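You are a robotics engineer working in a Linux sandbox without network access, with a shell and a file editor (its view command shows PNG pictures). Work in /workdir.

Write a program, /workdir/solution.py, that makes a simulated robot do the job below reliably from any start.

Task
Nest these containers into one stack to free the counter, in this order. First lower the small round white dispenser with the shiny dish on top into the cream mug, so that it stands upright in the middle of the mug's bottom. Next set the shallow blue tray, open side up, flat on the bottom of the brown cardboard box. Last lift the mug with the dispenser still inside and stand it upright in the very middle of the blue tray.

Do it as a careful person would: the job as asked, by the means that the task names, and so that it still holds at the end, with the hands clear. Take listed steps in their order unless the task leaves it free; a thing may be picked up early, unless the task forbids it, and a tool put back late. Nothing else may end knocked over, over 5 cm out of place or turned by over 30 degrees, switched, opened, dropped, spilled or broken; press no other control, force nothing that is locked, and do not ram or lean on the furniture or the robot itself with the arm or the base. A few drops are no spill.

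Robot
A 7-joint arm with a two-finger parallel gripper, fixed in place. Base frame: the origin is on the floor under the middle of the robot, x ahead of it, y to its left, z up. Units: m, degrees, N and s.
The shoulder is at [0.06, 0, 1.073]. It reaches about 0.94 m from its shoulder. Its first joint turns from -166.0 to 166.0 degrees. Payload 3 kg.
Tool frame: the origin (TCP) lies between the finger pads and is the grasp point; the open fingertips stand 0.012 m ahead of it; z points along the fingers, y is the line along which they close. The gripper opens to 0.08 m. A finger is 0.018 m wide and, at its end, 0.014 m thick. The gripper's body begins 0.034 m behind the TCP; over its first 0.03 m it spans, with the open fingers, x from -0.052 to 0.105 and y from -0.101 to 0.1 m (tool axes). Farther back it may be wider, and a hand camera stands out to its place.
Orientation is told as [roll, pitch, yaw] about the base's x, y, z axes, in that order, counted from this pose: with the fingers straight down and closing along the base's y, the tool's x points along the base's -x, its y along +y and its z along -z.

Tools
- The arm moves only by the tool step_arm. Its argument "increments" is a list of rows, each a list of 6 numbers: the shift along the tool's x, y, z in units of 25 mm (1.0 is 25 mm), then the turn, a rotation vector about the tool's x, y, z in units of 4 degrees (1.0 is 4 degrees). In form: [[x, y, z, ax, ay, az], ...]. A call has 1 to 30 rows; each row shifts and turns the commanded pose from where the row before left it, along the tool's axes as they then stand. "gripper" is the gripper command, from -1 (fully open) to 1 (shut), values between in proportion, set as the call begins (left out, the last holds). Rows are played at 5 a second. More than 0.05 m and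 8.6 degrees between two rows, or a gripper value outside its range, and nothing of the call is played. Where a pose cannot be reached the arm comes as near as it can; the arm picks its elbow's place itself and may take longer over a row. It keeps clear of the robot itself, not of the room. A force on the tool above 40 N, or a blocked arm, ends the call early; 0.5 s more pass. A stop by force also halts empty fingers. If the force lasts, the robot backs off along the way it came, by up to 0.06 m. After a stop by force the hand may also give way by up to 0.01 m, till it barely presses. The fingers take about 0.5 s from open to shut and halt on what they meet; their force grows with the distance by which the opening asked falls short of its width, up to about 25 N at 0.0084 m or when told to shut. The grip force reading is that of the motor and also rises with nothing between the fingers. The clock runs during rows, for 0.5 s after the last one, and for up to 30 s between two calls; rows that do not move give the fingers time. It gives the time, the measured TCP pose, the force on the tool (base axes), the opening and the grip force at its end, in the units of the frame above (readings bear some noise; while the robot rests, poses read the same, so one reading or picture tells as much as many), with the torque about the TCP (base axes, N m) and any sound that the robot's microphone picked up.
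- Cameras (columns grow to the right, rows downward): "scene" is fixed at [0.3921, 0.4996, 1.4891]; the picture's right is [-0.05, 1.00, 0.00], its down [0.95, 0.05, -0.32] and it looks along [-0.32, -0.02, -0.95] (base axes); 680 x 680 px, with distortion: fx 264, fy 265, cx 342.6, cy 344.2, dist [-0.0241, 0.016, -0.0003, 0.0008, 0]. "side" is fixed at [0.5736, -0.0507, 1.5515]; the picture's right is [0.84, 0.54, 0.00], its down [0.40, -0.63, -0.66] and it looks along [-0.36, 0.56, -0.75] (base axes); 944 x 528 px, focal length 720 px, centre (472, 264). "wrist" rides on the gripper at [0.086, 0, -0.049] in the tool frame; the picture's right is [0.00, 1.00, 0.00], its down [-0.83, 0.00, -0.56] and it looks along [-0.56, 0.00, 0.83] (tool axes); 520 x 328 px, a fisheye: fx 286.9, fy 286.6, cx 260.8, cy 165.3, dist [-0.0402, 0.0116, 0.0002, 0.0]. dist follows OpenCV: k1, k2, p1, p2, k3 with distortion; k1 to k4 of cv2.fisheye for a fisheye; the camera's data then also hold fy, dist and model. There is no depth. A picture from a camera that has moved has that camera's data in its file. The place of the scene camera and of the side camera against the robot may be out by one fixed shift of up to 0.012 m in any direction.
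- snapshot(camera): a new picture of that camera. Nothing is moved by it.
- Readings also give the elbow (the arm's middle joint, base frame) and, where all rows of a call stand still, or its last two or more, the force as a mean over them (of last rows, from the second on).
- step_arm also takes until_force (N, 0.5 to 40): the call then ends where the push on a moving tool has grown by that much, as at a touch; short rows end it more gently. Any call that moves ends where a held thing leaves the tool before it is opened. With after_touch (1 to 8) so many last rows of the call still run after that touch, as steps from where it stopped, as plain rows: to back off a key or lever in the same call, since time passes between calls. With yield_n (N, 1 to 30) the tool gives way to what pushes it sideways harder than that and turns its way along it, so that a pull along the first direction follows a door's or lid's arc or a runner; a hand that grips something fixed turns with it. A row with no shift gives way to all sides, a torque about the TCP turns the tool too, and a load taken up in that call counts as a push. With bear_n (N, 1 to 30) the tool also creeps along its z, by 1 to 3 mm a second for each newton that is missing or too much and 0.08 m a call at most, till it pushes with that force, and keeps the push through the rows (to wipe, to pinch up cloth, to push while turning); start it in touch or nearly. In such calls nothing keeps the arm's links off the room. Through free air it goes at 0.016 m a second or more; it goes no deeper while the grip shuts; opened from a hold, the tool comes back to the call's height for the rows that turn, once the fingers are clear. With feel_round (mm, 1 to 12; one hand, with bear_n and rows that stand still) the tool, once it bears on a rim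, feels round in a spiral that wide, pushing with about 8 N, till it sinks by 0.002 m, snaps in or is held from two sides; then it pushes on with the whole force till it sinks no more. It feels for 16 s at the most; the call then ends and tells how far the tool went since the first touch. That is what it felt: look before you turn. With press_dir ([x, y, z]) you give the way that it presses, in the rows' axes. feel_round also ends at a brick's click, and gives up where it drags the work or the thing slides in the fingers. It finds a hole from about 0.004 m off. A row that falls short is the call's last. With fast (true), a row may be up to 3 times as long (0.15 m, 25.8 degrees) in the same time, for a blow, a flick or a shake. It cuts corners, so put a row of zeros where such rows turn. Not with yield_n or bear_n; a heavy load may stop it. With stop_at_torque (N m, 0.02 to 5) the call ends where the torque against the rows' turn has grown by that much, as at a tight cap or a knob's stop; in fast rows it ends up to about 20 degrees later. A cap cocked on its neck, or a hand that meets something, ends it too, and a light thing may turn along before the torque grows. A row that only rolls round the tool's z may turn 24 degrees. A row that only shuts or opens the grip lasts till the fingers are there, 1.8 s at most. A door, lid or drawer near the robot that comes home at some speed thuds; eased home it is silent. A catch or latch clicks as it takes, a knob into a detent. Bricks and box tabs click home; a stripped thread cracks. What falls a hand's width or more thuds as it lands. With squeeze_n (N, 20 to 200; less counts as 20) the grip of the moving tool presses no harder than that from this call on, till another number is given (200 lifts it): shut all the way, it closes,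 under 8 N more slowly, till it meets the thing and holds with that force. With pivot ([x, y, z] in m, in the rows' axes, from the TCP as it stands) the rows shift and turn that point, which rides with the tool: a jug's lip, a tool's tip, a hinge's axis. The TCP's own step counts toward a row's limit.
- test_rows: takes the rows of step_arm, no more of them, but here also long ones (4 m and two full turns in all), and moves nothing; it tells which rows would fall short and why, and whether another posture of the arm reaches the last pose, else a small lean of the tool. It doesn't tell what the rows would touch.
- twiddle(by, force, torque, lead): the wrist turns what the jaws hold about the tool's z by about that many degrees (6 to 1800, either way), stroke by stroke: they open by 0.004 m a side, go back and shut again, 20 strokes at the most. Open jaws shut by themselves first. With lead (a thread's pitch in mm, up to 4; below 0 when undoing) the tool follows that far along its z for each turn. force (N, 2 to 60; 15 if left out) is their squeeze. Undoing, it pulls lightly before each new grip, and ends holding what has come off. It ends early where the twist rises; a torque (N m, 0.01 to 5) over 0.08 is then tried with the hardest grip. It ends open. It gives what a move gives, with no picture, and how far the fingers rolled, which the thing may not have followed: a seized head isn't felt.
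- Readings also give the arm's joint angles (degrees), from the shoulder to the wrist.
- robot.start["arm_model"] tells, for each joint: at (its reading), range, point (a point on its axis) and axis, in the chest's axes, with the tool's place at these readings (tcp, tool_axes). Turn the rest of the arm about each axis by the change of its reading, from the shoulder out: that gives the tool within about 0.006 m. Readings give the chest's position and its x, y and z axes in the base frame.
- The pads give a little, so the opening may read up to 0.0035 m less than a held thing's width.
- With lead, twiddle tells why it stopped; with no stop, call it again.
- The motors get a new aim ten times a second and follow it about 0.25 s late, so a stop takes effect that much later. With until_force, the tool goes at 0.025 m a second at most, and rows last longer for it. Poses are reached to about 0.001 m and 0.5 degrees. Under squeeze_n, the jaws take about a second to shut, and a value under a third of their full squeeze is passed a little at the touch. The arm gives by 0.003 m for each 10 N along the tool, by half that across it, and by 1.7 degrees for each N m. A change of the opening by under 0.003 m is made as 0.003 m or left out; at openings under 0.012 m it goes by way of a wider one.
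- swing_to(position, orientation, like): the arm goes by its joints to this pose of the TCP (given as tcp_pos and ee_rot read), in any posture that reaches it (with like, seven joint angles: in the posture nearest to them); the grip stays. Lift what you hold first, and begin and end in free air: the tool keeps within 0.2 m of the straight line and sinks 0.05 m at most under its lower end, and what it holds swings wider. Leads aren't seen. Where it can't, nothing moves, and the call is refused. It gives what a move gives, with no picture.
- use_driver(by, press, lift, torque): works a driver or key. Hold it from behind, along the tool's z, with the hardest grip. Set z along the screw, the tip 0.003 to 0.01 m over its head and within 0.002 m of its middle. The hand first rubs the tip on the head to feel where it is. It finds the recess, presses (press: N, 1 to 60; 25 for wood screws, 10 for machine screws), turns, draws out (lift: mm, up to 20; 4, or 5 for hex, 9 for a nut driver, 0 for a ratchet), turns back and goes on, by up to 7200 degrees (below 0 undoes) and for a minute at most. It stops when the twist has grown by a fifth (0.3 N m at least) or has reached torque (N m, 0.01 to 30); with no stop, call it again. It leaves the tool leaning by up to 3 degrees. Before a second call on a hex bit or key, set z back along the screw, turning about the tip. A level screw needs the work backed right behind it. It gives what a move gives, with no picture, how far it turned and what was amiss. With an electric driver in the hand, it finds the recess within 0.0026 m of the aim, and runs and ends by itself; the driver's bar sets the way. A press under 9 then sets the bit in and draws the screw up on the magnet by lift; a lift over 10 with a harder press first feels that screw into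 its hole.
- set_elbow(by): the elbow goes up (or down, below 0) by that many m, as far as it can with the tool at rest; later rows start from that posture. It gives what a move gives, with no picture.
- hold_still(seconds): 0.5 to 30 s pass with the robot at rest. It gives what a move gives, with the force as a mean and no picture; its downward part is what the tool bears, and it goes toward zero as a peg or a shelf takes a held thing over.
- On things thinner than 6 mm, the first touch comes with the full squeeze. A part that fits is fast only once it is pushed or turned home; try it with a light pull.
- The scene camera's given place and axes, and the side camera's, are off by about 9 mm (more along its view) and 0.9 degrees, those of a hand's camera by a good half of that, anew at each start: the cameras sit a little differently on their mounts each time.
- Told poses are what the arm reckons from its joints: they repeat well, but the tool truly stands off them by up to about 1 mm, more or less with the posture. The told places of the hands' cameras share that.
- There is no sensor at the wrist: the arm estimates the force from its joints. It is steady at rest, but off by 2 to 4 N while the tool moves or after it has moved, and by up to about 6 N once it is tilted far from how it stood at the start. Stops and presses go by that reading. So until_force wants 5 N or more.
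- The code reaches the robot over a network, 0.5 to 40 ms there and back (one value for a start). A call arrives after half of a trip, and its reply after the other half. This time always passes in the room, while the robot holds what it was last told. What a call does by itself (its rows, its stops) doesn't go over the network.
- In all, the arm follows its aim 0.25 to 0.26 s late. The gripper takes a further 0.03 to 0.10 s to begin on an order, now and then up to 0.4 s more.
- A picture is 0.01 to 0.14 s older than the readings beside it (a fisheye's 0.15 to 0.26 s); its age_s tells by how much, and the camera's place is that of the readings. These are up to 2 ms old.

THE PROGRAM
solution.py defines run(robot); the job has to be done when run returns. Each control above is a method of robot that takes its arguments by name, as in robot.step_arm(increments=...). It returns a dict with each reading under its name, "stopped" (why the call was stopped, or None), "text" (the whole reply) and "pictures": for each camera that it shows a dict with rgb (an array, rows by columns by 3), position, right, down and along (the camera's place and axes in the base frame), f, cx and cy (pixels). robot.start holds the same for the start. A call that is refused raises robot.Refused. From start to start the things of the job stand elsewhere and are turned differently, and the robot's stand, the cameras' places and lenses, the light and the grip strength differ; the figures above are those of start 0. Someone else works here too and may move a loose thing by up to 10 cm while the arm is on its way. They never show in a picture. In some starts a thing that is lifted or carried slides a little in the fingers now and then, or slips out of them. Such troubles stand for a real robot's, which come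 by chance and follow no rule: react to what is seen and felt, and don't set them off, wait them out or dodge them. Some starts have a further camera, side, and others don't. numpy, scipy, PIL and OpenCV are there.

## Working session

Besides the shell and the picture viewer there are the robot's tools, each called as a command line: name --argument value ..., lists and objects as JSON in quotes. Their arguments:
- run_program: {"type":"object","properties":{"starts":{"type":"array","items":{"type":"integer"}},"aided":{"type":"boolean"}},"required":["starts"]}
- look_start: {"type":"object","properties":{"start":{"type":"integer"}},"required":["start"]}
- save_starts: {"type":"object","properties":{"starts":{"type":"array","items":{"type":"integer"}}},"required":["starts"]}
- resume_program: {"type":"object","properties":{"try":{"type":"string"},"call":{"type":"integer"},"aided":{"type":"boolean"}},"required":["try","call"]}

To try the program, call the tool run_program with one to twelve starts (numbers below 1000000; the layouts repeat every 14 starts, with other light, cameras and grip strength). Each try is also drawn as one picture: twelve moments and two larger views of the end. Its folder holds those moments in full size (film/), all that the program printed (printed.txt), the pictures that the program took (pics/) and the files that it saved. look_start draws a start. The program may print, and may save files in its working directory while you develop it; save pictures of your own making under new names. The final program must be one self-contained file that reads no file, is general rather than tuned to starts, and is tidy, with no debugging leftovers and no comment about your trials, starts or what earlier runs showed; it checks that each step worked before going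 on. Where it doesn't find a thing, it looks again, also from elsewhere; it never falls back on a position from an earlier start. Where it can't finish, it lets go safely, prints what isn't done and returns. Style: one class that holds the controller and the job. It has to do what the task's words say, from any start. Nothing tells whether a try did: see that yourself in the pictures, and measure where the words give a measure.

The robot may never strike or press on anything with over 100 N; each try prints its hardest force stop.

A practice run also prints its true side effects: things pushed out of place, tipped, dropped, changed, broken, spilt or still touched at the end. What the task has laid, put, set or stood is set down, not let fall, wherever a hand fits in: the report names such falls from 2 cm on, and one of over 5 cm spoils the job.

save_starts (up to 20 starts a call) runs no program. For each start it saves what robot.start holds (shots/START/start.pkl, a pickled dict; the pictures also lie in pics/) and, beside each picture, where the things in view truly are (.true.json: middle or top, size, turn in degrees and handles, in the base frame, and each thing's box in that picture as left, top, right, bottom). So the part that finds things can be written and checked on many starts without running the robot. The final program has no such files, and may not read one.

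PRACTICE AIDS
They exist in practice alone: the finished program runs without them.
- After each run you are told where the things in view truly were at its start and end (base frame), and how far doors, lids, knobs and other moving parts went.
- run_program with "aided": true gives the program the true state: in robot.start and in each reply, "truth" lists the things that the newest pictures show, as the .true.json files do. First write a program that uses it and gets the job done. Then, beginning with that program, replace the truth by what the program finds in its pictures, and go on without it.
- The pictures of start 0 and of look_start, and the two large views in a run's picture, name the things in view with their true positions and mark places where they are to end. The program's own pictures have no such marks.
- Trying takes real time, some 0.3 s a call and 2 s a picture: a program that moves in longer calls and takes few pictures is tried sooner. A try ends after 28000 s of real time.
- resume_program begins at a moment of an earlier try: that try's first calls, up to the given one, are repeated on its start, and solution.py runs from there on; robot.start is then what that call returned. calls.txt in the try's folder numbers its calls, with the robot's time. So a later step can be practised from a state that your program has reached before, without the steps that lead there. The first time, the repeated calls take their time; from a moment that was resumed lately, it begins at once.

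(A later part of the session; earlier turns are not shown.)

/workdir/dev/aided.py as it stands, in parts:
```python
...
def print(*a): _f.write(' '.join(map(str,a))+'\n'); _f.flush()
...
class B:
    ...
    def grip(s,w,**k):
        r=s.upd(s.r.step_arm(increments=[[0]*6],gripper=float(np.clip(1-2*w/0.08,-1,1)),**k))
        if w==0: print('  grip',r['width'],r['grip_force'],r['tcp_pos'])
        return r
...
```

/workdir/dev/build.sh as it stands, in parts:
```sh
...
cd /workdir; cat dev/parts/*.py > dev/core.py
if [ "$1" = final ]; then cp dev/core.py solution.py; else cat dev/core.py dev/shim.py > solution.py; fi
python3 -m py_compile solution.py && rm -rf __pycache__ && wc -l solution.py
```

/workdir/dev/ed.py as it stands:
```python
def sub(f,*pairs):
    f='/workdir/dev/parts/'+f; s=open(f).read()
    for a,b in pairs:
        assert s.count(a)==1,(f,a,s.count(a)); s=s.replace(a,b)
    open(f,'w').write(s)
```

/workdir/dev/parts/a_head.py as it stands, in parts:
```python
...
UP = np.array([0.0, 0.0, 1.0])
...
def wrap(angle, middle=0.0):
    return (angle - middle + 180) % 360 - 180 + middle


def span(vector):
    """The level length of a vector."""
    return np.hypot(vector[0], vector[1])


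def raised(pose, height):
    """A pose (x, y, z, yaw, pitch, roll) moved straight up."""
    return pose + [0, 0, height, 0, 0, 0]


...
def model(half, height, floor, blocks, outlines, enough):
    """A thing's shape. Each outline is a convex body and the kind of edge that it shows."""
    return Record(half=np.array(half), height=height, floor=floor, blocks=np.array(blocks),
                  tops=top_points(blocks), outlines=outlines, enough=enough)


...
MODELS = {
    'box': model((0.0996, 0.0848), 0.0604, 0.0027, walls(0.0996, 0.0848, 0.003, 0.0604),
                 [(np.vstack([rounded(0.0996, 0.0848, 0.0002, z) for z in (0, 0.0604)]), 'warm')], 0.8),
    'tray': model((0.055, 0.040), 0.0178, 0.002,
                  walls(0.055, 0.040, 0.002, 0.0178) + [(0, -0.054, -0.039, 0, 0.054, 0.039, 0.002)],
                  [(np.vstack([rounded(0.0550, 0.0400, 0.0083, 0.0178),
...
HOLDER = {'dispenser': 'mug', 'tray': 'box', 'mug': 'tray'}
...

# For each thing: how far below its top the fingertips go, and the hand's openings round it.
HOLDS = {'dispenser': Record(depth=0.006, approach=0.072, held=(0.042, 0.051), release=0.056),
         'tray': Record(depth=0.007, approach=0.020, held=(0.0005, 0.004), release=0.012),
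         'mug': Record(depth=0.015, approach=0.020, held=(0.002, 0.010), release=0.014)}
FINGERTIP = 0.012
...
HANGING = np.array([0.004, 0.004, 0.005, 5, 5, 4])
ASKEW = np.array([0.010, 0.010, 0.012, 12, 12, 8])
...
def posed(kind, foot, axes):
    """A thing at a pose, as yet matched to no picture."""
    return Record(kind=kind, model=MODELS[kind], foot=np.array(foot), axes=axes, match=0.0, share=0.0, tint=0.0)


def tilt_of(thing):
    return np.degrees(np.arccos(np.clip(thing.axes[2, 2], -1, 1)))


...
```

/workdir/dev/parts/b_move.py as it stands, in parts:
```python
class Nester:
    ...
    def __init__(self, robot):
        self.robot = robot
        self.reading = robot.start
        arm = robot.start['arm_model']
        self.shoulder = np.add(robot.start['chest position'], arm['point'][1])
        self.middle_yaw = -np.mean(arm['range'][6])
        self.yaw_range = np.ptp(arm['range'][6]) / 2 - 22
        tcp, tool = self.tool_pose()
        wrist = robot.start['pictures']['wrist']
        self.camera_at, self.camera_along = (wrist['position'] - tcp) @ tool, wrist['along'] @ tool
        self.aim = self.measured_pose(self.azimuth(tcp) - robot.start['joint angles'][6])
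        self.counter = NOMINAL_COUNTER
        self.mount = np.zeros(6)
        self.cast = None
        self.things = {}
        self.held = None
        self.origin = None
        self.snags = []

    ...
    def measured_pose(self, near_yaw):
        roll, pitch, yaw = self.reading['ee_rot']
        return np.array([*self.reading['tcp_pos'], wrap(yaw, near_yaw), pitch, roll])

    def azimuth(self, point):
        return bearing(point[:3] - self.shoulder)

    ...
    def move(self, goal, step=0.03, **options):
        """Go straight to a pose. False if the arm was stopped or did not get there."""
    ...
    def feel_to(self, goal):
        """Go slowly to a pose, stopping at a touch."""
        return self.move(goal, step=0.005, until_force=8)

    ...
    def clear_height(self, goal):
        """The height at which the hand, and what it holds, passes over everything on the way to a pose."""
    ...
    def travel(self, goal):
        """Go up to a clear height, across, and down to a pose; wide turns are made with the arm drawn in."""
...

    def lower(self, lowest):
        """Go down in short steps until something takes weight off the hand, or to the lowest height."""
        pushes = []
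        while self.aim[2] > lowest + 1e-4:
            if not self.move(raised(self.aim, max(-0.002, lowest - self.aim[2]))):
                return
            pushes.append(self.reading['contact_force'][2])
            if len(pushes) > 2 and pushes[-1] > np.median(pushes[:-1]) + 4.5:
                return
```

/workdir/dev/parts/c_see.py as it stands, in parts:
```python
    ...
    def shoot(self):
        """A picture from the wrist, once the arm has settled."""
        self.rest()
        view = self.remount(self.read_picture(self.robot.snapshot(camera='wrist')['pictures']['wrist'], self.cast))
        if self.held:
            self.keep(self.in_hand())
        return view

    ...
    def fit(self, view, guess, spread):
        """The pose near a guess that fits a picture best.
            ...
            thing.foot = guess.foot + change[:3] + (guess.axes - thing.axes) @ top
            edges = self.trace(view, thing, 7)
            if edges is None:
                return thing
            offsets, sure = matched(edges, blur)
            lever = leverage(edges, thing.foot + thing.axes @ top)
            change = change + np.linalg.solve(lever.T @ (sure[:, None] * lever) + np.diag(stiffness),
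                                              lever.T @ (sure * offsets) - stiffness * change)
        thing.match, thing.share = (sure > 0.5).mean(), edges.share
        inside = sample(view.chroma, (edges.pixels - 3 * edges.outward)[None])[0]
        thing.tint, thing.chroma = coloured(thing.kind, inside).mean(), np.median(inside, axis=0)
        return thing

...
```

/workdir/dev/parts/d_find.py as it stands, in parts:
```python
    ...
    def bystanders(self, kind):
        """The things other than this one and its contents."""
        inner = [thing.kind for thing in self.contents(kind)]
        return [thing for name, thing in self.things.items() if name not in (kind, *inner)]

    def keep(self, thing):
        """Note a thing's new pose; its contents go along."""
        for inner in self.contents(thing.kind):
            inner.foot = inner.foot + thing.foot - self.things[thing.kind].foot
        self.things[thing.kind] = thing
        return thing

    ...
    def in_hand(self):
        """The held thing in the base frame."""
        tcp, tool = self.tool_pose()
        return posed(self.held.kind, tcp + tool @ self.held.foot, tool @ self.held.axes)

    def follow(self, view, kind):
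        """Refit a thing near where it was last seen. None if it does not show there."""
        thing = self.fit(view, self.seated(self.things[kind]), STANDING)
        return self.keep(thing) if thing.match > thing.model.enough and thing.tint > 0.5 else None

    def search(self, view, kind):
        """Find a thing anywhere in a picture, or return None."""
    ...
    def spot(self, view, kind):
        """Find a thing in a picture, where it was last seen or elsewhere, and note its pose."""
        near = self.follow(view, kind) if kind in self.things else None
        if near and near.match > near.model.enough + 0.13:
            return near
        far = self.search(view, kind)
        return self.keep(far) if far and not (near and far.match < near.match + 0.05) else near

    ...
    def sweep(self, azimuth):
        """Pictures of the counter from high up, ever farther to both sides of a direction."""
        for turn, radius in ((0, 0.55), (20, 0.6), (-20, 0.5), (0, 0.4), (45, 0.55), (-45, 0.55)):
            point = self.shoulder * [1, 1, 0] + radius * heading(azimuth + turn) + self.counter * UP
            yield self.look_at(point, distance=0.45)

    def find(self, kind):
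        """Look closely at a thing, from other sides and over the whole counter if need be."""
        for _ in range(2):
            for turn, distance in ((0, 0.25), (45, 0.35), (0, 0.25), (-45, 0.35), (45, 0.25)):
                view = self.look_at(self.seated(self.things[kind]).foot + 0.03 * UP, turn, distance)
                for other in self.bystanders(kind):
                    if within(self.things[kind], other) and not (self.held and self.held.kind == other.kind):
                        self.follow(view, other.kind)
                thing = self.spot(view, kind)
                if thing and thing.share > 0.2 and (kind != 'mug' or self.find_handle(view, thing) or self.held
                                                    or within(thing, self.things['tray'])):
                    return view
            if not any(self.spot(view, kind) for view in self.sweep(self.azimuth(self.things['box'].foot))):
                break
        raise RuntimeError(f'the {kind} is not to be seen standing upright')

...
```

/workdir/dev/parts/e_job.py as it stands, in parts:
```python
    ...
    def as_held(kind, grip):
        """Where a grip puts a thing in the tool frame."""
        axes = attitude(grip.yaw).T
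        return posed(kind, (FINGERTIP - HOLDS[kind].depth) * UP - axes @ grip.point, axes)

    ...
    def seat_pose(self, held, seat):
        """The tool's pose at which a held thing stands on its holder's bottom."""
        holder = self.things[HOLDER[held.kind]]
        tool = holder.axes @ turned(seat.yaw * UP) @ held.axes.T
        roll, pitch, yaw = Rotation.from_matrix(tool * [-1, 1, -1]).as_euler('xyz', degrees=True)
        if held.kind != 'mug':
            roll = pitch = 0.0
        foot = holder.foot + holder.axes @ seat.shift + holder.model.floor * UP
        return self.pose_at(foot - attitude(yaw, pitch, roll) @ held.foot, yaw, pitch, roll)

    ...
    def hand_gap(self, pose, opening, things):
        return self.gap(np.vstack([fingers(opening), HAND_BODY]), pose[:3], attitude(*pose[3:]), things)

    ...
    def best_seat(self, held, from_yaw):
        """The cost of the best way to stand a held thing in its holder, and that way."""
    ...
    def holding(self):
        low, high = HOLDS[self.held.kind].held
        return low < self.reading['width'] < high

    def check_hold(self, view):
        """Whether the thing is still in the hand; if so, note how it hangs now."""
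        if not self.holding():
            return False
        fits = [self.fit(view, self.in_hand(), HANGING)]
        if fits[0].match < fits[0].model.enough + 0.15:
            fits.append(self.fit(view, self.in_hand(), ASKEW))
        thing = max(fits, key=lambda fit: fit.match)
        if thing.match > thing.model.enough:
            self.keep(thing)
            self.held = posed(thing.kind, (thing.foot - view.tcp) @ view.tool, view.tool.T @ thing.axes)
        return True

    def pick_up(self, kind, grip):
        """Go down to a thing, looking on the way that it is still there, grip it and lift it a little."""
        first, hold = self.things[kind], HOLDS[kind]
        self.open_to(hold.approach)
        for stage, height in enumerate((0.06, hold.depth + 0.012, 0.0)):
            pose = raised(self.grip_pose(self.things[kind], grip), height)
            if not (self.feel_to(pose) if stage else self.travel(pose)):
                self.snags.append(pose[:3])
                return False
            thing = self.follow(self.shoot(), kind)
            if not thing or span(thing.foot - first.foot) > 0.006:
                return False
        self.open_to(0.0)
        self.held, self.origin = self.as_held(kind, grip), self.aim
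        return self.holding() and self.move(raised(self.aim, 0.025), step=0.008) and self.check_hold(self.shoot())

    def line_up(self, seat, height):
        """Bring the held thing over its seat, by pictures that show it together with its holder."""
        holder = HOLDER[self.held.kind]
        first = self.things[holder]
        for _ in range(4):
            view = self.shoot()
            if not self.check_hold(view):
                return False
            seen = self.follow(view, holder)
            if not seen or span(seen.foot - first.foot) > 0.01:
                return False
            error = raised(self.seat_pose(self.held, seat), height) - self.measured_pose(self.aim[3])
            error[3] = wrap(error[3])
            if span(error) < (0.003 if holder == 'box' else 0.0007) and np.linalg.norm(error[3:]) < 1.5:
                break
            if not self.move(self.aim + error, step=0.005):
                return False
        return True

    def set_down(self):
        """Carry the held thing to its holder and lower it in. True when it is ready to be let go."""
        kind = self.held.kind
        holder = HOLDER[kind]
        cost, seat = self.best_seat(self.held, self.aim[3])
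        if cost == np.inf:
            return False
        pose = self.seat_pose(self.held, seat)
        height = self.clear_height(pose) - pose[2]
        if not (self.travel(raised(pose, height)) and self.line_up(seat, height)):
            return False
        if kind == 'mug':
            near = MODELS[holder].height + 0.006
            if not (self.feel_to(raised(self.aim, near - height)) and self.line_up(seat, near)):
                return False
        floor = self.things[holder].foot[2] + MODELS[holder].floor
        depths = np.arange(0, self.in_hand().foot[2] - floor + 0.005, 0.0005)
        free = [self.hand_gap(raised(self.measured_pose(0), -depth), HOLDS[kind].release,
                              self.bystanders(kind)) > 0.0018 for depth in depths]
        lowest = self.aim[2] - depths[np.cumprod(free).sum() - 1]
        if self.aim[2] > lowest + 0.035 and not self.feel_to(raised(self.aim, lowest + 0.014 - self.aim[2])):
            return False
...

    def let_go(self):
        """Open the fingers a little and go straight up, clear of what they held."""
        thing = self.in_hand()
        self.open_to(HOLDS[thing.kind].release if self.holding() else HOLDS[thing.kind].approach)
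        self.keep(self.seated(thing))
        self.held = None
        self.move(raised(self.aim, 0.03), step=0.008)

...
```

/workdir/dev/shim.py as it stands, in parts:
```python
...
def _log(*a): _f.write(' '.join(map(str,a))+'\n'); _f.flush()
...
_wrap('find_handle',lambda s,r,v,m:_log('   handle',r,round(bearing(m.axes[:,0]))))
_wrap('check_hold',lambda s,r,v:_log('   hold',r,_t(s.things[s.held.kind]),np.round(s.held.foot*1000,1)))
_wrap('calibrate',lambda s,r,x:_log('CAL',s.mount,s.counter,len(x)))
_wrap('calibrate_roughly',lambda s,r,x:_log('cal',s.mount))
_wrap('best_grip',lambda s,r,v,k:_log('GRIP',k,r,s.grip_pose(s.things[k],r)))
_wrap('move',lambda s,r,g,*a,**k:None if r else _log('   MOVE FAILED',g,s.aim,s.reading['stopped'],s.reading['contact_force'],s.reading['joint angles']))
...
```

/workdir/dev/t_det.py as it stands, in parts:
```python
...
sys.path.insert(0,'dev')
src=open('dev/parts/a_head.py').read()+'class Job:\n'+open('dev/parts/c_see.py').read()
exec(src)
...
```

```bash
cd /workdir && grep -h -B1 -A1 'left the tool' runs/00[56]*/log.txt | cut -c1-200; grep -h '   z ' runs/005_start0/log.txt | cut -c1-60; grep -n 'PICK mug' -B4 runs/007_start10/log.txt | head -8 | cut -c1-260
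```

```text
tgrip t 99.1 True [0.363, 0.685, 0.76] -27.0 tilt 1 in hand [ -0. -39.  10.] w 0.0015 Fz 0.2
  go [0.3455 0.6507 0.86  ] [153.   0.   0.] err [ 0.  -0.5  0.5] F [-1.1, -0.5, -2.4] w 0.0 stopped in row 8: the held thing left the tool; the commanded pose is now the measured one [58.3, 43.0, 10.
tlift t 100.9 True [0.341, 0.663, 0.76] -19.0 tilt 0 in hand [-10.  -9. 100.] w 0.0 Fz -2.4
--
dgrip t 20.1 True [0.328, 0.416, 0.784] 108.0 tilt 0 in hand [ 0. -0. 40.] w 0.0467 Fz 2.1
  go [0.3274 0.4161 0.935 ] [98.  0. -0.] err [ 0.8 -0.4  1. ] F [0.2, -0.1, 0.5] w 0.0 stopped in row 9: the held thing left the tool; the commanded pose is now the measured one [38.2, 2.7, 19.0, 137
dlift t 22.2 True [0.313, 0.41, 0.784] 126.0 tilt 0 in hand [  4.  17. 152.] w 0.0 Fz 0.5
--
tlift t 62.6 True [0.309, 0.602, 0.845] 71.0 tilt 0 in hand [ -0. -39.  16.] w 0.0014 Fz -0.2
  go [0.57  0.539 0.86 ] [-0.  0.  0.] err [-244.6   62.5    0. ] F [-1.0, -1.8, 1.3] w 0.0 stopped in row 4: the held thing left the tool; the commanded pose is now the measured one [48.8, 35.7, 19.2
tover t 63.9 True [0.342, 0.588, 0.76] 60.0 tilt 0 in hand [  3. -22. 100.] w 0.0 Fz 1.3
--
mgrip t 106.9 True [0.322, 0.318, 0.797] 179.0 tilt 0 in hand [13. 49. 45.] w 0.0051 Fz 3.4
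  go [0.3665 0.2922 0.925 ] [45.  0.  0.] err [  0.4  -0.2 -15.1] F [-1.7, -0.7, 1.1] w 0.0 stopped in row 5: the held thing left the tool; the commanded pose is now the measured one [27.2, -4.7, 16.7
mlift t 108.3 True [0.334, 0.304, 0.797] 179.0 tilt 0 in hand [ 15.  31. 113.] w 0.0 Fz 1.1
90-#31 t159 [402.2 375.  841.6  44.9   0.1   0.3] w 0.02
91-   follow mug [374.7 401.8 750.1] yaw -135.0 tilt 0.0 m0.88 s0.71 c0.87
92-#32 t163 [401.8 375.2 866.4  44.9   0.1   0. ] w 0.0044
93-   hold True mug [378.1 399.9 774.8] yaw -135.1 tilt 1.6 m0.92 s0.60 c0.82 [-0.8 34.3 91.6]
94:PICK mug True
--
110-#37 t183 [419.3 358.1 842.5  45.1   0.1  -0.2] w 0.0196
111-   follow mug [393.1 384.5 750.1] yaw -135.0 tilt 0.0 m0.85 s0.70 c0.86grep: runs/005_start0/log.txt: No such file or directory
```

```bash
cd /workdir && python3 - <<'E'
import sys; sys.path.insert(0,'dev')
from ed import sub
sub('a_head.py',("'mug': Record(depth=0.015","'mug': Record(depth=0.017"))
sub('c_see.py',("thing.match, thing.share = (sure > 0.5).mean(), edges.share","thing.match, thing.share, thing.score = (sure > 0.5).mean(), edges.share, sure.mean()"))
sub('a_head.py',("axes=axes, match=0.0, share=0.0, tint=0.0)","axes=axes,\n                  match=0.0, share=0.0, tint=0.0, score=0.0)"))
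sub('b_move.py',
("""    def lower(self, lowest):
        \"\"\"Go down in short steps until something takes weight off the hand, or to the lowest height.\"\"\"
""","""    def lower(self, lowest):
        \"\"\"Go down in short steps until the held thing is borne from below, or to the lowest height.\"\"\"
"""),("np.median(pushes[:-1]) + 4.5","np.median(pushes[:3]) + HOLDS[self.held.kind].weight + 3.5"))
sub('a_head.py',("release=0.056)","release=0.056, weight=1.5)"),("release=0.012)","release=0.012, weight=0.5)"),("release=0.014)","release=0.014, weight=5.5)"),
("how far below its top the fingertips go, and the hand's openings round it.","how far below its top the fingertips go, the hand's openings round it, and its weight (N)."))
sub('d_find.py',("""            if not any(self.spot(view, kind) for view in self.sweep(self.azimuth(self.things['box'].foot))):
                break
""","""            sweep = self.sweep(self.azimuth(self.things['box'].foot))
            thing = next(filter(None, (self.search(view, kind) for view in sweep)), None)
            if thing is None:
                break
            self.keep(thing)
"""))
s=open('dev/parts/e_job.py').read()
a=s.index('    def check_hold'); b=s.index('    def pick_up')
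s=s[:a]+'''    def bite(self):
        """How far the fingertips still reach below the held thing's top."""
        return FINGERTIP - self.held.foot[2] + self.held.model.height if tilt_of(self.held) > 178 else \\
            FINGERTIP - (self.held.foot + self.held.axes @ self.grip.point)[2]

    def check_hold(self, view):
        """Whether the thing is still in the hand; if so, note how it hangs now, for it may have slid."""
        if not self.holding():
            return False
        guess = self.in_hand()
        fits = [self.fit(view, posed(guess.kind, guess.foot - slide * UP, guess.axes), HANGING)
                for slide in (0, 0.005, 0.010)]
        best = max(fits, key=lambda fit: fit.score)
        best = max(best, self.fit(view, best, HANGING if best.match > 0.85 else ASKEW), key=lambda fit: fit.score)
        if best.match > best.model.enough:
            self.keep(best)
            self.held = posed(best.kind, (best.foot - view.tcp) @ view.tool, view.tool.T @ best.axes)
        return True

'''+s[b:]
s=s.replace('''        return FINGERTIP - self.held.foot[2] + self.held.model.height if tilt_of(self.held) > 178 else \\
            FINGERTIP - (self.held.foot + self.held.axes @ self.grip.point)[2]''','''        return FINGERTIP - (self.held.foot + self.held.axes @ self.grip.point)[2]''')
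a=s.index('    def line_up'); b=s.index('    def let_go')
s=s[:a]+'''    def line_up(self, seat, height):
        """Bring the held thing over its seat, by pictures that show it together with its holder."""
        holder = HOLDER[self.held.kind]
        first = self.things[holder]
        tolerance = 0.0007 if height < 0.03 or holder == 'mug' else 0.003
        for _ in range(3):
            view = self.shoot()
            if not self.check_hold(view):
                return False
            seen = self.follow(view, holder)
            if not seen or span(seen.foot - first.foot) > 0.01:
                return False
            error = raised(self.seat_pose(self.held, seat), height) - self.measured_pose(self.aim[3])
            error[3] = wrap(error[3])
            if not self.move(self.aim + error, step=0.005):
                return False
            if span(error) < 3 * tolerance and np.linalg.norm(error[3:]) < 1.5:
                break
        return True

    def lower_in(self):
        """Lower the held thing to its holder's bottom, or as far as the hand fits. False if it lands higher."""
        kind = self.held.kind
        holder = self.things[HOLDER[kind]]
        depths = np.arange(0, self.in_hand().foot[2] - holder.foot[2] - holder.model.floor + 0.005, 0.0005)
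        free = [self.hand_gap(raised(self.measured_pose(0), -depth), HOLDS[kind].release,
                              self.bystanders(kind)) > 0.0015 for depth in depths]
        lowest = self.aim[2] - depths[np.cumprod(free).sum() - 1]
        if self.aim[2] > lowest + 0.045 and not self.feel_to(raised(self.aim, lowest + 0.012 - self.aim[2])):
            return False
        self.lower(lowest)
        return self.holding() and (self.aim[2] < lowest + 0.008 or self.check_hold(self.shoot())
                                   and self.in_hand().foot[2] < holder.foot[2] + holder.model.floor + 0.006)

    def set_down(self):
        """Carry the held thing to its holder and lower it in. True when it is to be let go."""
        cost, seat = self.best_seat(self.held, self.aim[3])
        if cost == np.inf:
            return False
        pose = self.seat_pose(self.held, seat)
        height = self.clear_height(pose) - pose[2]
        if not (self.travel(raised(pose, height)) and self.line_up(seat, height)):
            return False
        if self.held.kind != 'mug':
            return self.lower_in()
        near = MODELS['tray'].height + 0.008
        self.feel_to(raised(self.aim, near - height))
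        for _ in range(3):
            if not self.line_up(seat, near):
                return False
            if self.lower_in() or self.bite() < 0.005 or not self.holding():
                break
            self.move(raised(self.aim, 0.012), step=0.005)
        return True

'''+s[b:]
s=s.replace('''        if held.kind != 'mug':
            roll = pitch = 0.0
''','''        if held.kind != 'mug' or np.hypot(roll, pitch) > 4:
            roll, pitch = self.aim[[5, 4]] if held is self.held and held.kind == 'mug' else (0.0, 0.0)
''')
s=s.replace("self.held, self.origin = self.as_held(kind, grip), self.aim","self.held, self.grip, self.origin = self.as_held(kind, grip), grip, self.aim")
open('dev/parts/e_job.py','w').write(s)
sub('b_move.py',("        self.held = None\n        self.origin = None\n","        self.held = self.grip = self.origin = None\n"))
s=open('dev/shim.py').read()
s=s.replace("np.round(s.held.foot*1000,1)))","np.round(s.held.foot*1000,1),'bite %.1f'%(1000*s.bite())))")
s=s.replace("_log('GRIP',k,r,","_log('GRIP',k,r.point,r.yaw,r.lean,")
open('dev/shim.py','w').write(s)
E
cat > dev/sumlog.py <<'E'
import sys,re,glob
for d in sorted(glob.glob('runs/%s_start*'%sys.argv[1]),key=lambda x:int(x.split('start')[1])):
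    out=[]; n=''
    for l in open(d+'/log.txt'):
        l=l.rstrip()
        if l.startswith('#'): n=l.split()[0]
        elif l.startswith('GRIP'): out.append('|'+l[5].upper()); last=None
        elif 'hold True' in l:
            b=float(l.split('bite ')[1])
            if last is None or abs(b-last)>2: out.append('b%.0f'%b)
            last=b
        elif 'MOVE FAILED' in l: out.append(n+('SLIP' if 'left the tool' in l else 'STOP' if 'stopped' in l else 'SHORT'))
        elif 'follow FAIL' in l: out.append(n+'ff'+l.split()[2][0])
        elif 'handle False' in l: out.append(n+'nohandle')
        elif 'search' in l and l.endswith('None') and n!='#1': out.append(n+'no'+l.split()[1][0])
        elif l.startswith(('PICK','SET')) and l.endswith('False'): out.append(l.split()[0].lower()+'!')
        elif l.startswith('FAULT') and 'is not in the '+dict(d='mug',t='box',m='tray')[l[6]] not in l: out.append(('ok' if ' None ' in l else 'FAULT')+re.sub(r'\s+',' ',re.search(r'off (\[.*?\])',l).group(1)))
        elif 'lowered' in l: out.append('z%.0f'%(1000*float(re.search(r'foot \[.*? ([\d.]+) *\]',l).group(1))-750))
    print(d.split('start')[1],' '.join(out))
E
dev/build.sh
```

```text
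1002 solution.py
```

run_program --starts '[10,6,2,7,9,11,12,13,15,17,18,19]'

```text
start 10: the program ran to its end; ended at 167 s after 149 calls; force stops 0; side effects: none; picture: runs/008_start10/film.png
truly, at the start (base frame, m): alcohol dispenser middle [0.361, 0.512, 0.784], turned -60.0 degrees; mug middle [0.362, 0.388, 0.797], turned -132.0 degrees; parts tray middle [0.376, 0.831, 0.76], turned -22.0 degrees; box for repaired phones top [0.548, 0.51, 0.752], turned 0.0 degrees
truly, at the end (base frame, m): alcohol dispenser middle [0.548, 0.51, 0.796], turned -105.0 degrees; mug middle [0.531, 0.509, 0.802], turned -177.0 degrees; parts tray middle [0.549, 0.511, 0.762], turned 0.0 degrees; box for repaired phones top [0.548, 0.51, 0.752], turned 0.0 degrees; box for repaired phones middle [0.548, 0.51, 0.78], turned 0.0 degrees; pliers middle [0.607, 0.672, 0.758], turned -15.0 degrees; notebook middle [0.618, 0.32, 0.756], turned 85.0 degrees; insulating tape middle [0.488, 0.81, 0.759], turned 0.0 degrees
Done: the dispenser stands in the mug, the mug in the tray and the tray in the box.

start 6: the program ran to its end; ended at 181 s after 163 calls; force stops 0; side effects: none; picture: runs/008_start6/film.png
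truly, at the start (base frame, m): alcohol dispenser middle [0.327, 0.416, 0.784], turned 108.0 degrees; mug middle [0.321, 0.318, 0.797], turned -180.0 degrees; parts tray middle [0.309, 0.602, 0.76], turned 71.0 degrees; box for repaired phones top [0.57, 0.5, 0.752], turned 0.0 degrees; notebook middle [0.64, 0.31, 0.756], turned 85.0 degrees; box for repaired phones middle [0.57, 0.5, 0.78], turned 0.0 degrees
truly, at the end (base frame, m): alcohol dispenser middle [0.57, 0.499, 0.796], turned 104.0 degrees; mug middle [0.553, 0.501, 0.802], turned 176.0 degrees; parts tray middle [0.571, 0.499, 0.762], turned 0.0 degrees; box for repaired phones top [0.57, 0.5, 0.752], turned 0.0 degrees; box for repaired phones middle [0.57, 0.5, 0.78], turned 0.0 degrees; pliers middle [0.629, 0.662, 0.758], turned -15.0 degrees; notebook middle [0.64, 0.31, 0.756], turned 85.0 degrees; insulating tape middle [0.51, 0.8, 0.759], turned 0.0 degrees
truly, parts that move: orange cupboard door turns from 0 (shut) to 100 (open) degrees: 0 at the start, 0 to 0 on the way, 0 at the end
Done: the dispenser stands in the mug, the mug in the tray and the tray in the box.

start 2: the program ran to its end; ended at 261 s after 232 calls; force stops 0; side effects: none; picture: runs/008_start2/film.png
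truly, at the start (base frame, m): alcohol dispenser middle [0.373, 0.465, 0.784], turned -70.0 degrees; mug middle [0.386, 0.25, 0.797], turned 5.0 degrees; parts tray middle [0.455, 0.746, 0.759], turned -93.0 degrees; box for repaired phones top [0.568, 0.56, 0.752], turned 0.0 degrees; notebook middle [0.638, 0.37, 0.756], turned 85.0 degrees
truly, at the end (base frame, m): alcohol dispenser middle [0.369, 0.246, 0.794], turned -80.0 degrees; mug middle [0.388, 0.247, 0.8], turned 4.0 degrees; parts tray middle [0.37, 0.246, 0.759], turned -175.0 degrees; box for repaired phones top [0.568, 0.56, 0.752], turned 0.0 degrees
truly, parts that move: orange cupboard door turns from 0 (shut) to 100 (open) degrees: 0 at the start, 0 to 0 on the way, 0 at the end
Stopped: the tray is not to be seen standing upright.
Not done: the mug into the tray.

start 7: the program ran to its end; ended at 159 s after 144 calls; force stops 0; side effects: none; picture: runs/008_start7/film.png
truly, at the start (base frame, m): alcohol dispenser middle [0.392, 0.347, 0.784], turned -131.0 degrees; mug middle [0.386, 0.222, 0.797], turned -30.0 degrees; parts tray middle [0.314, 0.6, 0.76], turned 74.0 degrees; box for repaired phones top [0.521, 0.529, 0.752], turned -179.0 degrees; notebook middle [0.6, 0.32, 0.756], turned 85.0 degrees
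truly, at the end (base frame, m): alcohol dispenser middle [0.525, 0.526, 0.796], turned -103.0 degrees; mug middle [0.543, 0.524, 0.802], turned 0.0 degrees; parts tray middle [0.523, 0.525, 0.762], turned 0.0 degrees; box for repaired phones top [0.521, 0.529, 0.752], turned -179.0 degrees; box for repaired phones middle [0.521, 0.529, 0.78], turned -179.0 degrees; pliers middle [0.589, 0.672, 0.758], turned -15.0 degrees; notebook middle [0.6, 0.32, 0.756], turned 85.0 degrees; insulating tape middle [0.47, 0.81, 0.759], turned 0.0 degrees; cotton bud pot middle [0.73, 0.82, 0.797], turned 0.0 degrees
truly, parts that move: orange cupboard door turns from 0 (shut) to 100 (open) degrees: 0 at the start, 0 to 0 on the way, 0 at the end
Done: the dispenser stands in the mug, the mug in the tray and the tray in the box.

start 9: the program ran to its end; ended at 190 s after 166 calls; force stops 0; side effects: none; picture: runs/008_start9/film.png
truly, at the start (base frame, m): alcohol dispenser middle [0.363, 0.472, 0.784], turned -34.0 degrees; mug middle [0.352, 0.296, 0.797], turned 158.0 degrees; parts tray middle [0.382, 0.572, 0.759], turned -4.0 degrees; box for repaired phones top [0.57, 0.455, 0.752], turned 0.0 degrees
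truly, at the end (base frame, m): alcohol dispenser middle [0.571, 0.455, 0.796], turned -23.0 degrees; mug middle [0.554, 0.458, 0.802], turned 174.0 degrees; parts tray middle [0.571, 0.456, 0.762], turned 0.0 degrees; box for repaired phones top [0.57, 0.456, 0.752], turned 0.0 degrees; box for repaired phones middle [0.57, 0.456, 0.78], turned 0.0 degrees; pliers middle [0.629, 0.617, 0.758], turned -15.0 degrees; notebook middle [0.64, 0.265, 0.756], turned 85.0 degrees; insulating tape middle [0.51, 0.755, 0.759], turned 0.0 degrees
Done: the dispenser stands in the mug, the mug in the tray and the tray in the box.

start 11: the program ran to its end; ended at 244 s after 222 calls; force stops 0; side effects: none; picture: runs/008_start11/film.png
truly, at the start (base frame, m): alcohol dispenser middle [0.601, 0.003, 0.784], turned 119.0 degrees; mug middle [0.51, -0.073, 0.797], turned -56.0 degrees; parts tray middle [0.835, 0.345, 0.759], turned -113.0 degrees; box for repaired phones top [0.79, -0.016, 0.752], turned -45.0 degrees; notebook middle [0.705, -0.2, 0.756], turned 40.0 degrees
truly, at the end (base frame, m): alcohol dispenser middle [0.789, -0.011, 0.796], turned 107.0 degrees; mug middle [0.807, -0.025, 0.802], turned -40.0 degrees; parts tray middle [0.794, -0.014, 0.762], turned 138.0 degrees; box for repaired phones top [0.791, -0.016, 0.752], turned -45.0 degrees; box for repaired phones middle [0.791, -0.016, 0.78], turned -45.0 degrees; pliers middle [0.946, 0.057, 0.758], turned -60.0 degrees; notebook middle [0.705, -0.2, 0.756], turned 40.0 degrees; cotton bud pot middle [1.096, 0.064, 0.797], turned -45.0 degrees; insulating tape middle [0.959, 0.239, 0.759], turned -45.0 degrees
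Done: the dispenser stands in the mug, the mug in the tray and the tray in the box.

start 12: the program ran to its end; ended at 171 s after 152 calls; force stops 0; side effects: none; picture: runs/008_start12/film.png
truly, at the start (base frame, m): alcohol dispenser middle [0.447, 0.439, 0.784], turned -11.0 degrees; mug middle [0.388, 0.302, 0.797], turned -63.0 degrees; parts tray middle [0.42, 0.556, 0.759], turned -7.0 degrees; box for repaired phones top [0.656, 0.56, 0.752], turned 0.0 degrees; box for repaired phones middle [0.656, 0.56, 0.78], turned 0.0 degrees
truly, at the end (base frame, m): alcohol dispenser middle [0.661, 0.563, 0.796], turned 47.0 degrees; mug middle [0.675, 0.562, 0.802], turned 1.0 degrees; parts tray middle [0.659, 0.562, 0.762], turned -1.0 degrees; box for repaired phones top [0.656, 0.56, 0.752], turned 0.0 degrees; box for repaired phones middle [0.656, 0.56, 0.78], turned 0.0 degrees; notebook middle [0.726, 0.37, 0.756], turned 85.0 degrees; pliers middle [0.715, 0.722, 0.758], turned -15.0 degrees; insulating tape middle [0.596, 0.86, 0.759], turned 0.0 degrees
truly, parts that move: orange cupboard door turns from 0 (shut) to 100 (open) degrees: 0 at the start, 0 to 0 on the way, 0 at the end
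Done: the dispenser stands in the mug, the mug in the tray and the tray in the box.

start 13: the program ran to its end; ended at 168 s after 148 calls; force stops 0; side effects: none; picture: runs/008_start13/film.png
truly, at the start (base frame, m): alcohol dispenser middle [0.623, 0.101, 0.784], turned 44.0 degrees; mug middle [0.403, -0.063, 0.797], turned 154.0 degrees; parts tray middle [0.749, 0.285, 0.76], turned -162.0 degrees; box for repaired phones top [0.736, -0.015, 0.752], turned -45.0 degrees
truly, at the end (base frame, m): alcohol dispenser middle [0.735, -0.016, 0.796], turned 30.0 degrees; mug middle [0.721, -0.005, 0.802], turned 134.0 degrees; parts tray middle [0.734, -0.018, 0.762], turned 134.0 degrees; box for repaired phones top [0.737, -0.015, 0.752], turned -45.0 degrees; box for repaired phones middle [0.737, -0.015, 0.78], turned -45.0 degrees; pliers middle [0.893, 0.058, 0.758], turned -60.0 degrees; notebook middle [0.651, -0.199, 0.756], turned 40.0 degrees; insulating tape middle [0.906, 0.24, 0.759], turned -45.0 degrees; cotton bud pot middle [1.096, 0.064, 0.797], turned -45.0 degrees
Done: the dispenser stands in the mug, the mug in the tray and the tray in the box.

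start 15: the program ran to its end; ended at 179 s after 164 calls; force stops 0; side effects: none; picture: runs/008_start15/film.png
truly, at the start (base frame, m): alcohol dispenser middle [0.379, 0.504, 0.784], turned -64.0 degrees; mug middle [0.347, 0.289, 0.797], turned 30.0 degrees; parts tray middle [0.326, 0.789, 0.76], turned -56.0 degrees; box for repaired phones top [0.57, 0.475, 0.752], turned 0.0 degrees; box for repaired phones middle [0.57, 0.475, 0.78], turned 0.0 degrees; notebook middle [0.64, 0.285, 0.756], turned 85.0 degrees
truly, at the end (base frame, m): alcohol dispenser middle [0.57, 0.477, 0.796], turned -108.0 degrees; mug middle [0.589, 0.478, 0.802], turned 2.0 degrees; parts tray middle [0.572, 0.478, 0.762], turned -180.0 degrees; box for repaired phones top [0.57, 0.475, 0.752], turned 0.0 degrees; box for repaired phones middle [0.57, 0.475, 0.78], turned 0.0 degrees; pliers middle [0.629, 0.637, 0.758], turned -15.0 degrees; notebook middle [0.64, 0.285, 0.756], turned 85.0 degrees; insulating tape middle [0.51, 0.775, 0.759], turned 0.0 degrees
Done: the dispenser stands in the mug, the mug in the tray and the tray in the box.

start 17: the program ran to its end; ended at 201 s after 180 calls; force stops 0; side effects: none; picture: runs/008_start17/film.png
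truly, at the start (base frame, m): alcohol dispenser middle [0.409, 0.553, 0.784], turned 20.0 degrees; mug middle [0.476, 0.33, 0.797], turned -101.0 degrees; parts tray middle [0.364, 0.67, 0.759], turned 114.0 degrees; box for repaired phones top [0.611, 0.51, 0.752], turned 0.0 degrees
truly, at the end (base frame, m): alcohol dispenser middle [0.609, 0.507, 0.796], turned -64.0 degrees; mug middle [0.594, 0.511, 0.802], turned -177.0 degrees; parts tray middle [0.611, 0.512, 0.762], turned 0.0 degrees; box for repaired phones top [0.611, 0.511, 0.752], turned 0.0 degrees; box for repaired phones middle [0.611, 0.511, 0.78], turned 0.0 degrees; notebook middle [0.681, 0.32, 0.756], turned 85.0 degrees; pliers middle [0.67, 0.672, 0.758], turned -15.0 degrees; insulating tape middle [0.551, 0.81, 0.759], turned 0.0 degrees; cotton bud pot middle [0.73, 0.82, 0.797], turned 0.0 degrees
Done: the dispenser stands in the mug, the mug in the tray and the tray in the box.

start 18: the program ran to its end; ended at 200 s after 172 calls; force stops 0; side effects: none; picture: runs/008_start18/film.png
truly, at the start (base frame, m): alcohol dispenser middle [0.308, 0.507, 0.785], turned -93.0 degrees; mug middle [0.343, 0.275, 0.797], turned 20.0 degrees; parts tray middle [0.388, 0.742, 0.759], turned 140.0 degrees; box for repaired phones top [0.604, 0.51, 0.752], turned 0.0 degrees
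truly, at the end (base frame, m): alcohol dispenser middle [0.605, 0.512, 0.796], turned -99.0 degrees; mug middle [0.624, 0.514, 0.802], turned 2.0 degrees; parts tray middle [0.607, 0.513, 0.762], turned 180.0 degrees; box for repaired phones top [0.604, 0.511, 0.752], turned 0.0 degrees; box for repaired phones middle [0.604, 0.511, 0.78], turned 0.0 degrees; pliers middle [0.663, 0.672, 0.758], turned -15.0 degrees; notebook middle [0.674, 0.32, 0.756], turned 85.0 degrees; insulating tape middle [0.544, 0.81, 0.759], turned 0.0 degrees; cotton bud pot middle [0.73, 0.82, 0.797], turned 0.0 degrees
truly, parts that move: orange cupboard door turns from 0 (shut) to 100 (open) degrees: 0 at the start, 0 to 0 on the way, 0 at the end
Done: the dispenser stands in the mug, the mug in the tray and the tray in the box.

start 19: the program ran to its end; ended at 194 s after 174 calls; force stops 0; side effects: none; picture: runs/008_start19/film.png
truly, at the start (base frame, m): alcohol dispenser middle [0.325, 0.396, 0.784], turned 136.0 degrees; mug middle [0.388, 0.234, 0.797], turned 90.0 degrees; parts tray middle [0.308, 0.632, 0.76], turned 84.0 degrees; box for repaired phones top [0.534, 0.51, 0.752], turned 0.0 degrees; notebook middle [0.604, 0.32, 0.756], turned 85.0 degrees
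truly, at the end (base frame, m): alcohol dispenser middle [0.536, 0.515, 0.796], turned 49.0 degrees; mug middle [0.554, 0.515, 0.802], turned 2.0 degrees; parts tray middle [0.536, 0.515, 0.762], turned 2.0 degrees; box for repaired phones top [0.534, 0.51, 0.752], turned 0.0 degrees; box for repaired phones middle [0.534, 0.51, 0.78], turned 0.0 degrees; pliers middle [0.593, 0.672, 0.758], turned -15.0 degrees; notebook middle [0.604, 0.32, 0.756], turned 85.0 degrees; insulating tape middle [0.474, 0.81, 0.759], turned 0.0 degrees
truly, parts that move: orange cupboard door turns from 0 (shut) to 100 (open) degrees: 0 at the start, 0 to 0 on the way, 0 at the end
Done: the dispenser stands in the mug, the mug in the tray and the tray in the box.
```

```bash
cd /workdir && python3 dev/sumlog.py 008; grep -n -A22 'GRIP mug' runs/008_start2/log.txt | cut -c1-150 | head -40
```

```text
2 |D b6 z34 ok[-1.2 0.2 6.5] |T b4 z2 ok[0.8 2.4 2.7] |M b18 z14 z14 set! #36fft set! #37fft set! #38fft z4 #39fft #39not #40fft #40not #41fft #41not #42fft #42not #43fft #43not #44not #45not #46not #47not #48not #49not
6 |D #8ffd pick! #10ffd |D b6 z35 ok[-1.3 -0.7 6.5] |T b8 b6 z4 ok[ 0.9 -0.3 2.7] |M b18 z7 ok[0.3 0.3 2. ]
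7 |D b7 z35 ok[-0.1 -1. 6.5] |T b8 z6 ok[ 1.4 -0.4 2.7] |M b17 z13 ok[2.4 0.2 2. ]
9 |D b6 z33 ok[-0.2 -0.6 6.5] |T #15fft pick! #17fft |T b7 z5 ok[1.2 0.1 2.7] |M b17 #31SHORT z6 ok[0.1 0.7 2. ]
10 |D b7 z35 ok[ 0.5 -1.2 6.5] |T b6 z5 ok[1.3 1.4 2.7] |M b17 z6 ok[-0.5 0.2 2. ]
11 |D #10SLIP pick! |D #14ffd pick! #16ffd |D b6 z35 ok[ 1.6 -1.1 6.5] |T b6 z3 ok[2.7 1.3 2.7] |M pick! #39ffm |M b18 #45SHORT z7 ok[0.1 0.5 2. ]
12 |D b6 z34 ok[ 2.5 -3.4 6.5] |T b9 z6 ok[1.1 1.3 2.7] |M b18 z4 ok[-0.7 0.2 2. ]
13 |D b5 z31 ok[-0.8 -0.7 6.5] |T b8 z4 ok[-0.8 -1.5 2.7] |M b17 z10 ok[0.5 0.8 2. ]
15 |D b6 z35 ok[-0.5 -0.3 6.5] |T b6 z3 ok[0.9 0.4 2.7] |M b19 z13 z10 ok[-0.6 0.3 2. ]
17 |D b6 z33 ok[ 0.1 -0.1 6.5] |T b6 z3 ok[0. 1.3 2.7] |M b19 #26SLIP set! #28ffm |M b18 #34SHORT z5 ok[1. 0.2 2. ]
18 |D #8ffd pick! #10ffd |D b6 z34 ok[ 0. -0.9 6.5] |T b7 b2 z2 ok[-0.5 2. 2.7] |M b18 #32SHORT z6 ok[-0.2 0.4 2. ]
19 |D b6 z34 ok[ 0. -0.7 6.5] |T pick! |T b8 z6 ok[1.6 1.7 2.7] |M b12 b8 z5 ok[1.2 0.2 2. ]
72:GRIP mug [ 0.019  -0.0329  0.095 ] 390 0 [ 0.3892  0.217   0.8405 35.      0.      0.    ]
73-#24 t130 [388.7 216.4 899.8  35.3  -0.1  -0.1] w 0.0199
74-   follow mug [367.6 247.9 750.5] yaw 5.0 tilt 0.0 m0.86 s1.00 c0.93
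75-#25 t133 [388.7 216.5 869.5  35.3  -0.1  -0.1] w 0.0199
76-   follow mug [367.9 248.  750.5] yaw 5.0 tilt 0.0 m0.83 s0.87 c0.89
77-#26 t136 [389.3 217.1 840.9  35.3  -0.1  -0.1] w 0.0199
78-   follow mug [368.1 248.3 750.5] yaw 5.0 tilt 0.0 m0.89 s0.74 c0.89
79-#27 t139 [389.5 217.4 865.5  35.3   0.   -0.4] w 0.0053
80-   hold True mug [370.1 245.6 775.1] yaw 5.3 tilt 1.4 m0.94 s0.68 c0.84 [-0.5 34.9 90.1] bite 17.5
81-PICK mug True
82-#28 t147 [586.9 531.8 920.2  32.4   0.2   0.9] w 0.0053
83-   hold True mug [568.  562.1 831.3] yaw 2.4 tilt 0.2 m0.94 s0.67 c0.81 [-0.6 34.3 89.4] bite 18.2
84-   follow tray [568.5 563.1 753.2] yaw 2.5 tilt 0.0 m1.00 s0.64 c1.00
85-#29 t152 [587.4 532.7 870.   32.4   0.2   0.9] w 0.0053
86-   hold True mug [568.5 563.1 780.9] yaw 2.4 tilt 0.3 m0.95 s0.67 c0.72 [-0.7 34.4 89.7] bite 18.0
87-   follow tray [568.6 561.4 753.2] yaw 2.4 tilt 0.0 m1.00 s0.65 c0.95
88-   lowered 0.8377 0.8492 [0.5899, 0.531, 0.853] [-0.6, -3.2, 9.0] foot [0.5694 0.5618 0.7644]
89-#30 t163 [589.8 531.1 852.   32.7   0.8   1.6] w 0.0053
90-   hold True mug [567.5 562.1 763.9] yaw 2.7 tilt 1.7 m0.95 s0.64 c0.62 [ 0.8 35.7 89.1] bite 18.2
91-#31 t165 [588.3 531.2 857.2  32.6   1.    1. ] w 0.005
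92-   hold True mug [567.3 560.8 768.3] yaw 2.6 tilt 1.1 m0.96 s0.64 c0.62 [ 0.2 34.7 89.6] bite 18.1
93-   follow tray [567.9 561.5 753.2] yaw 2.6 tilt 0.0 m0.83 s0.65 c0.70
94-   lowered 0.8434 0.8519 [0.5879, 0.5309, 0.8523] [1.3, -2.1, 3.8] foot [0.5679 0.5619 0.7636]
```

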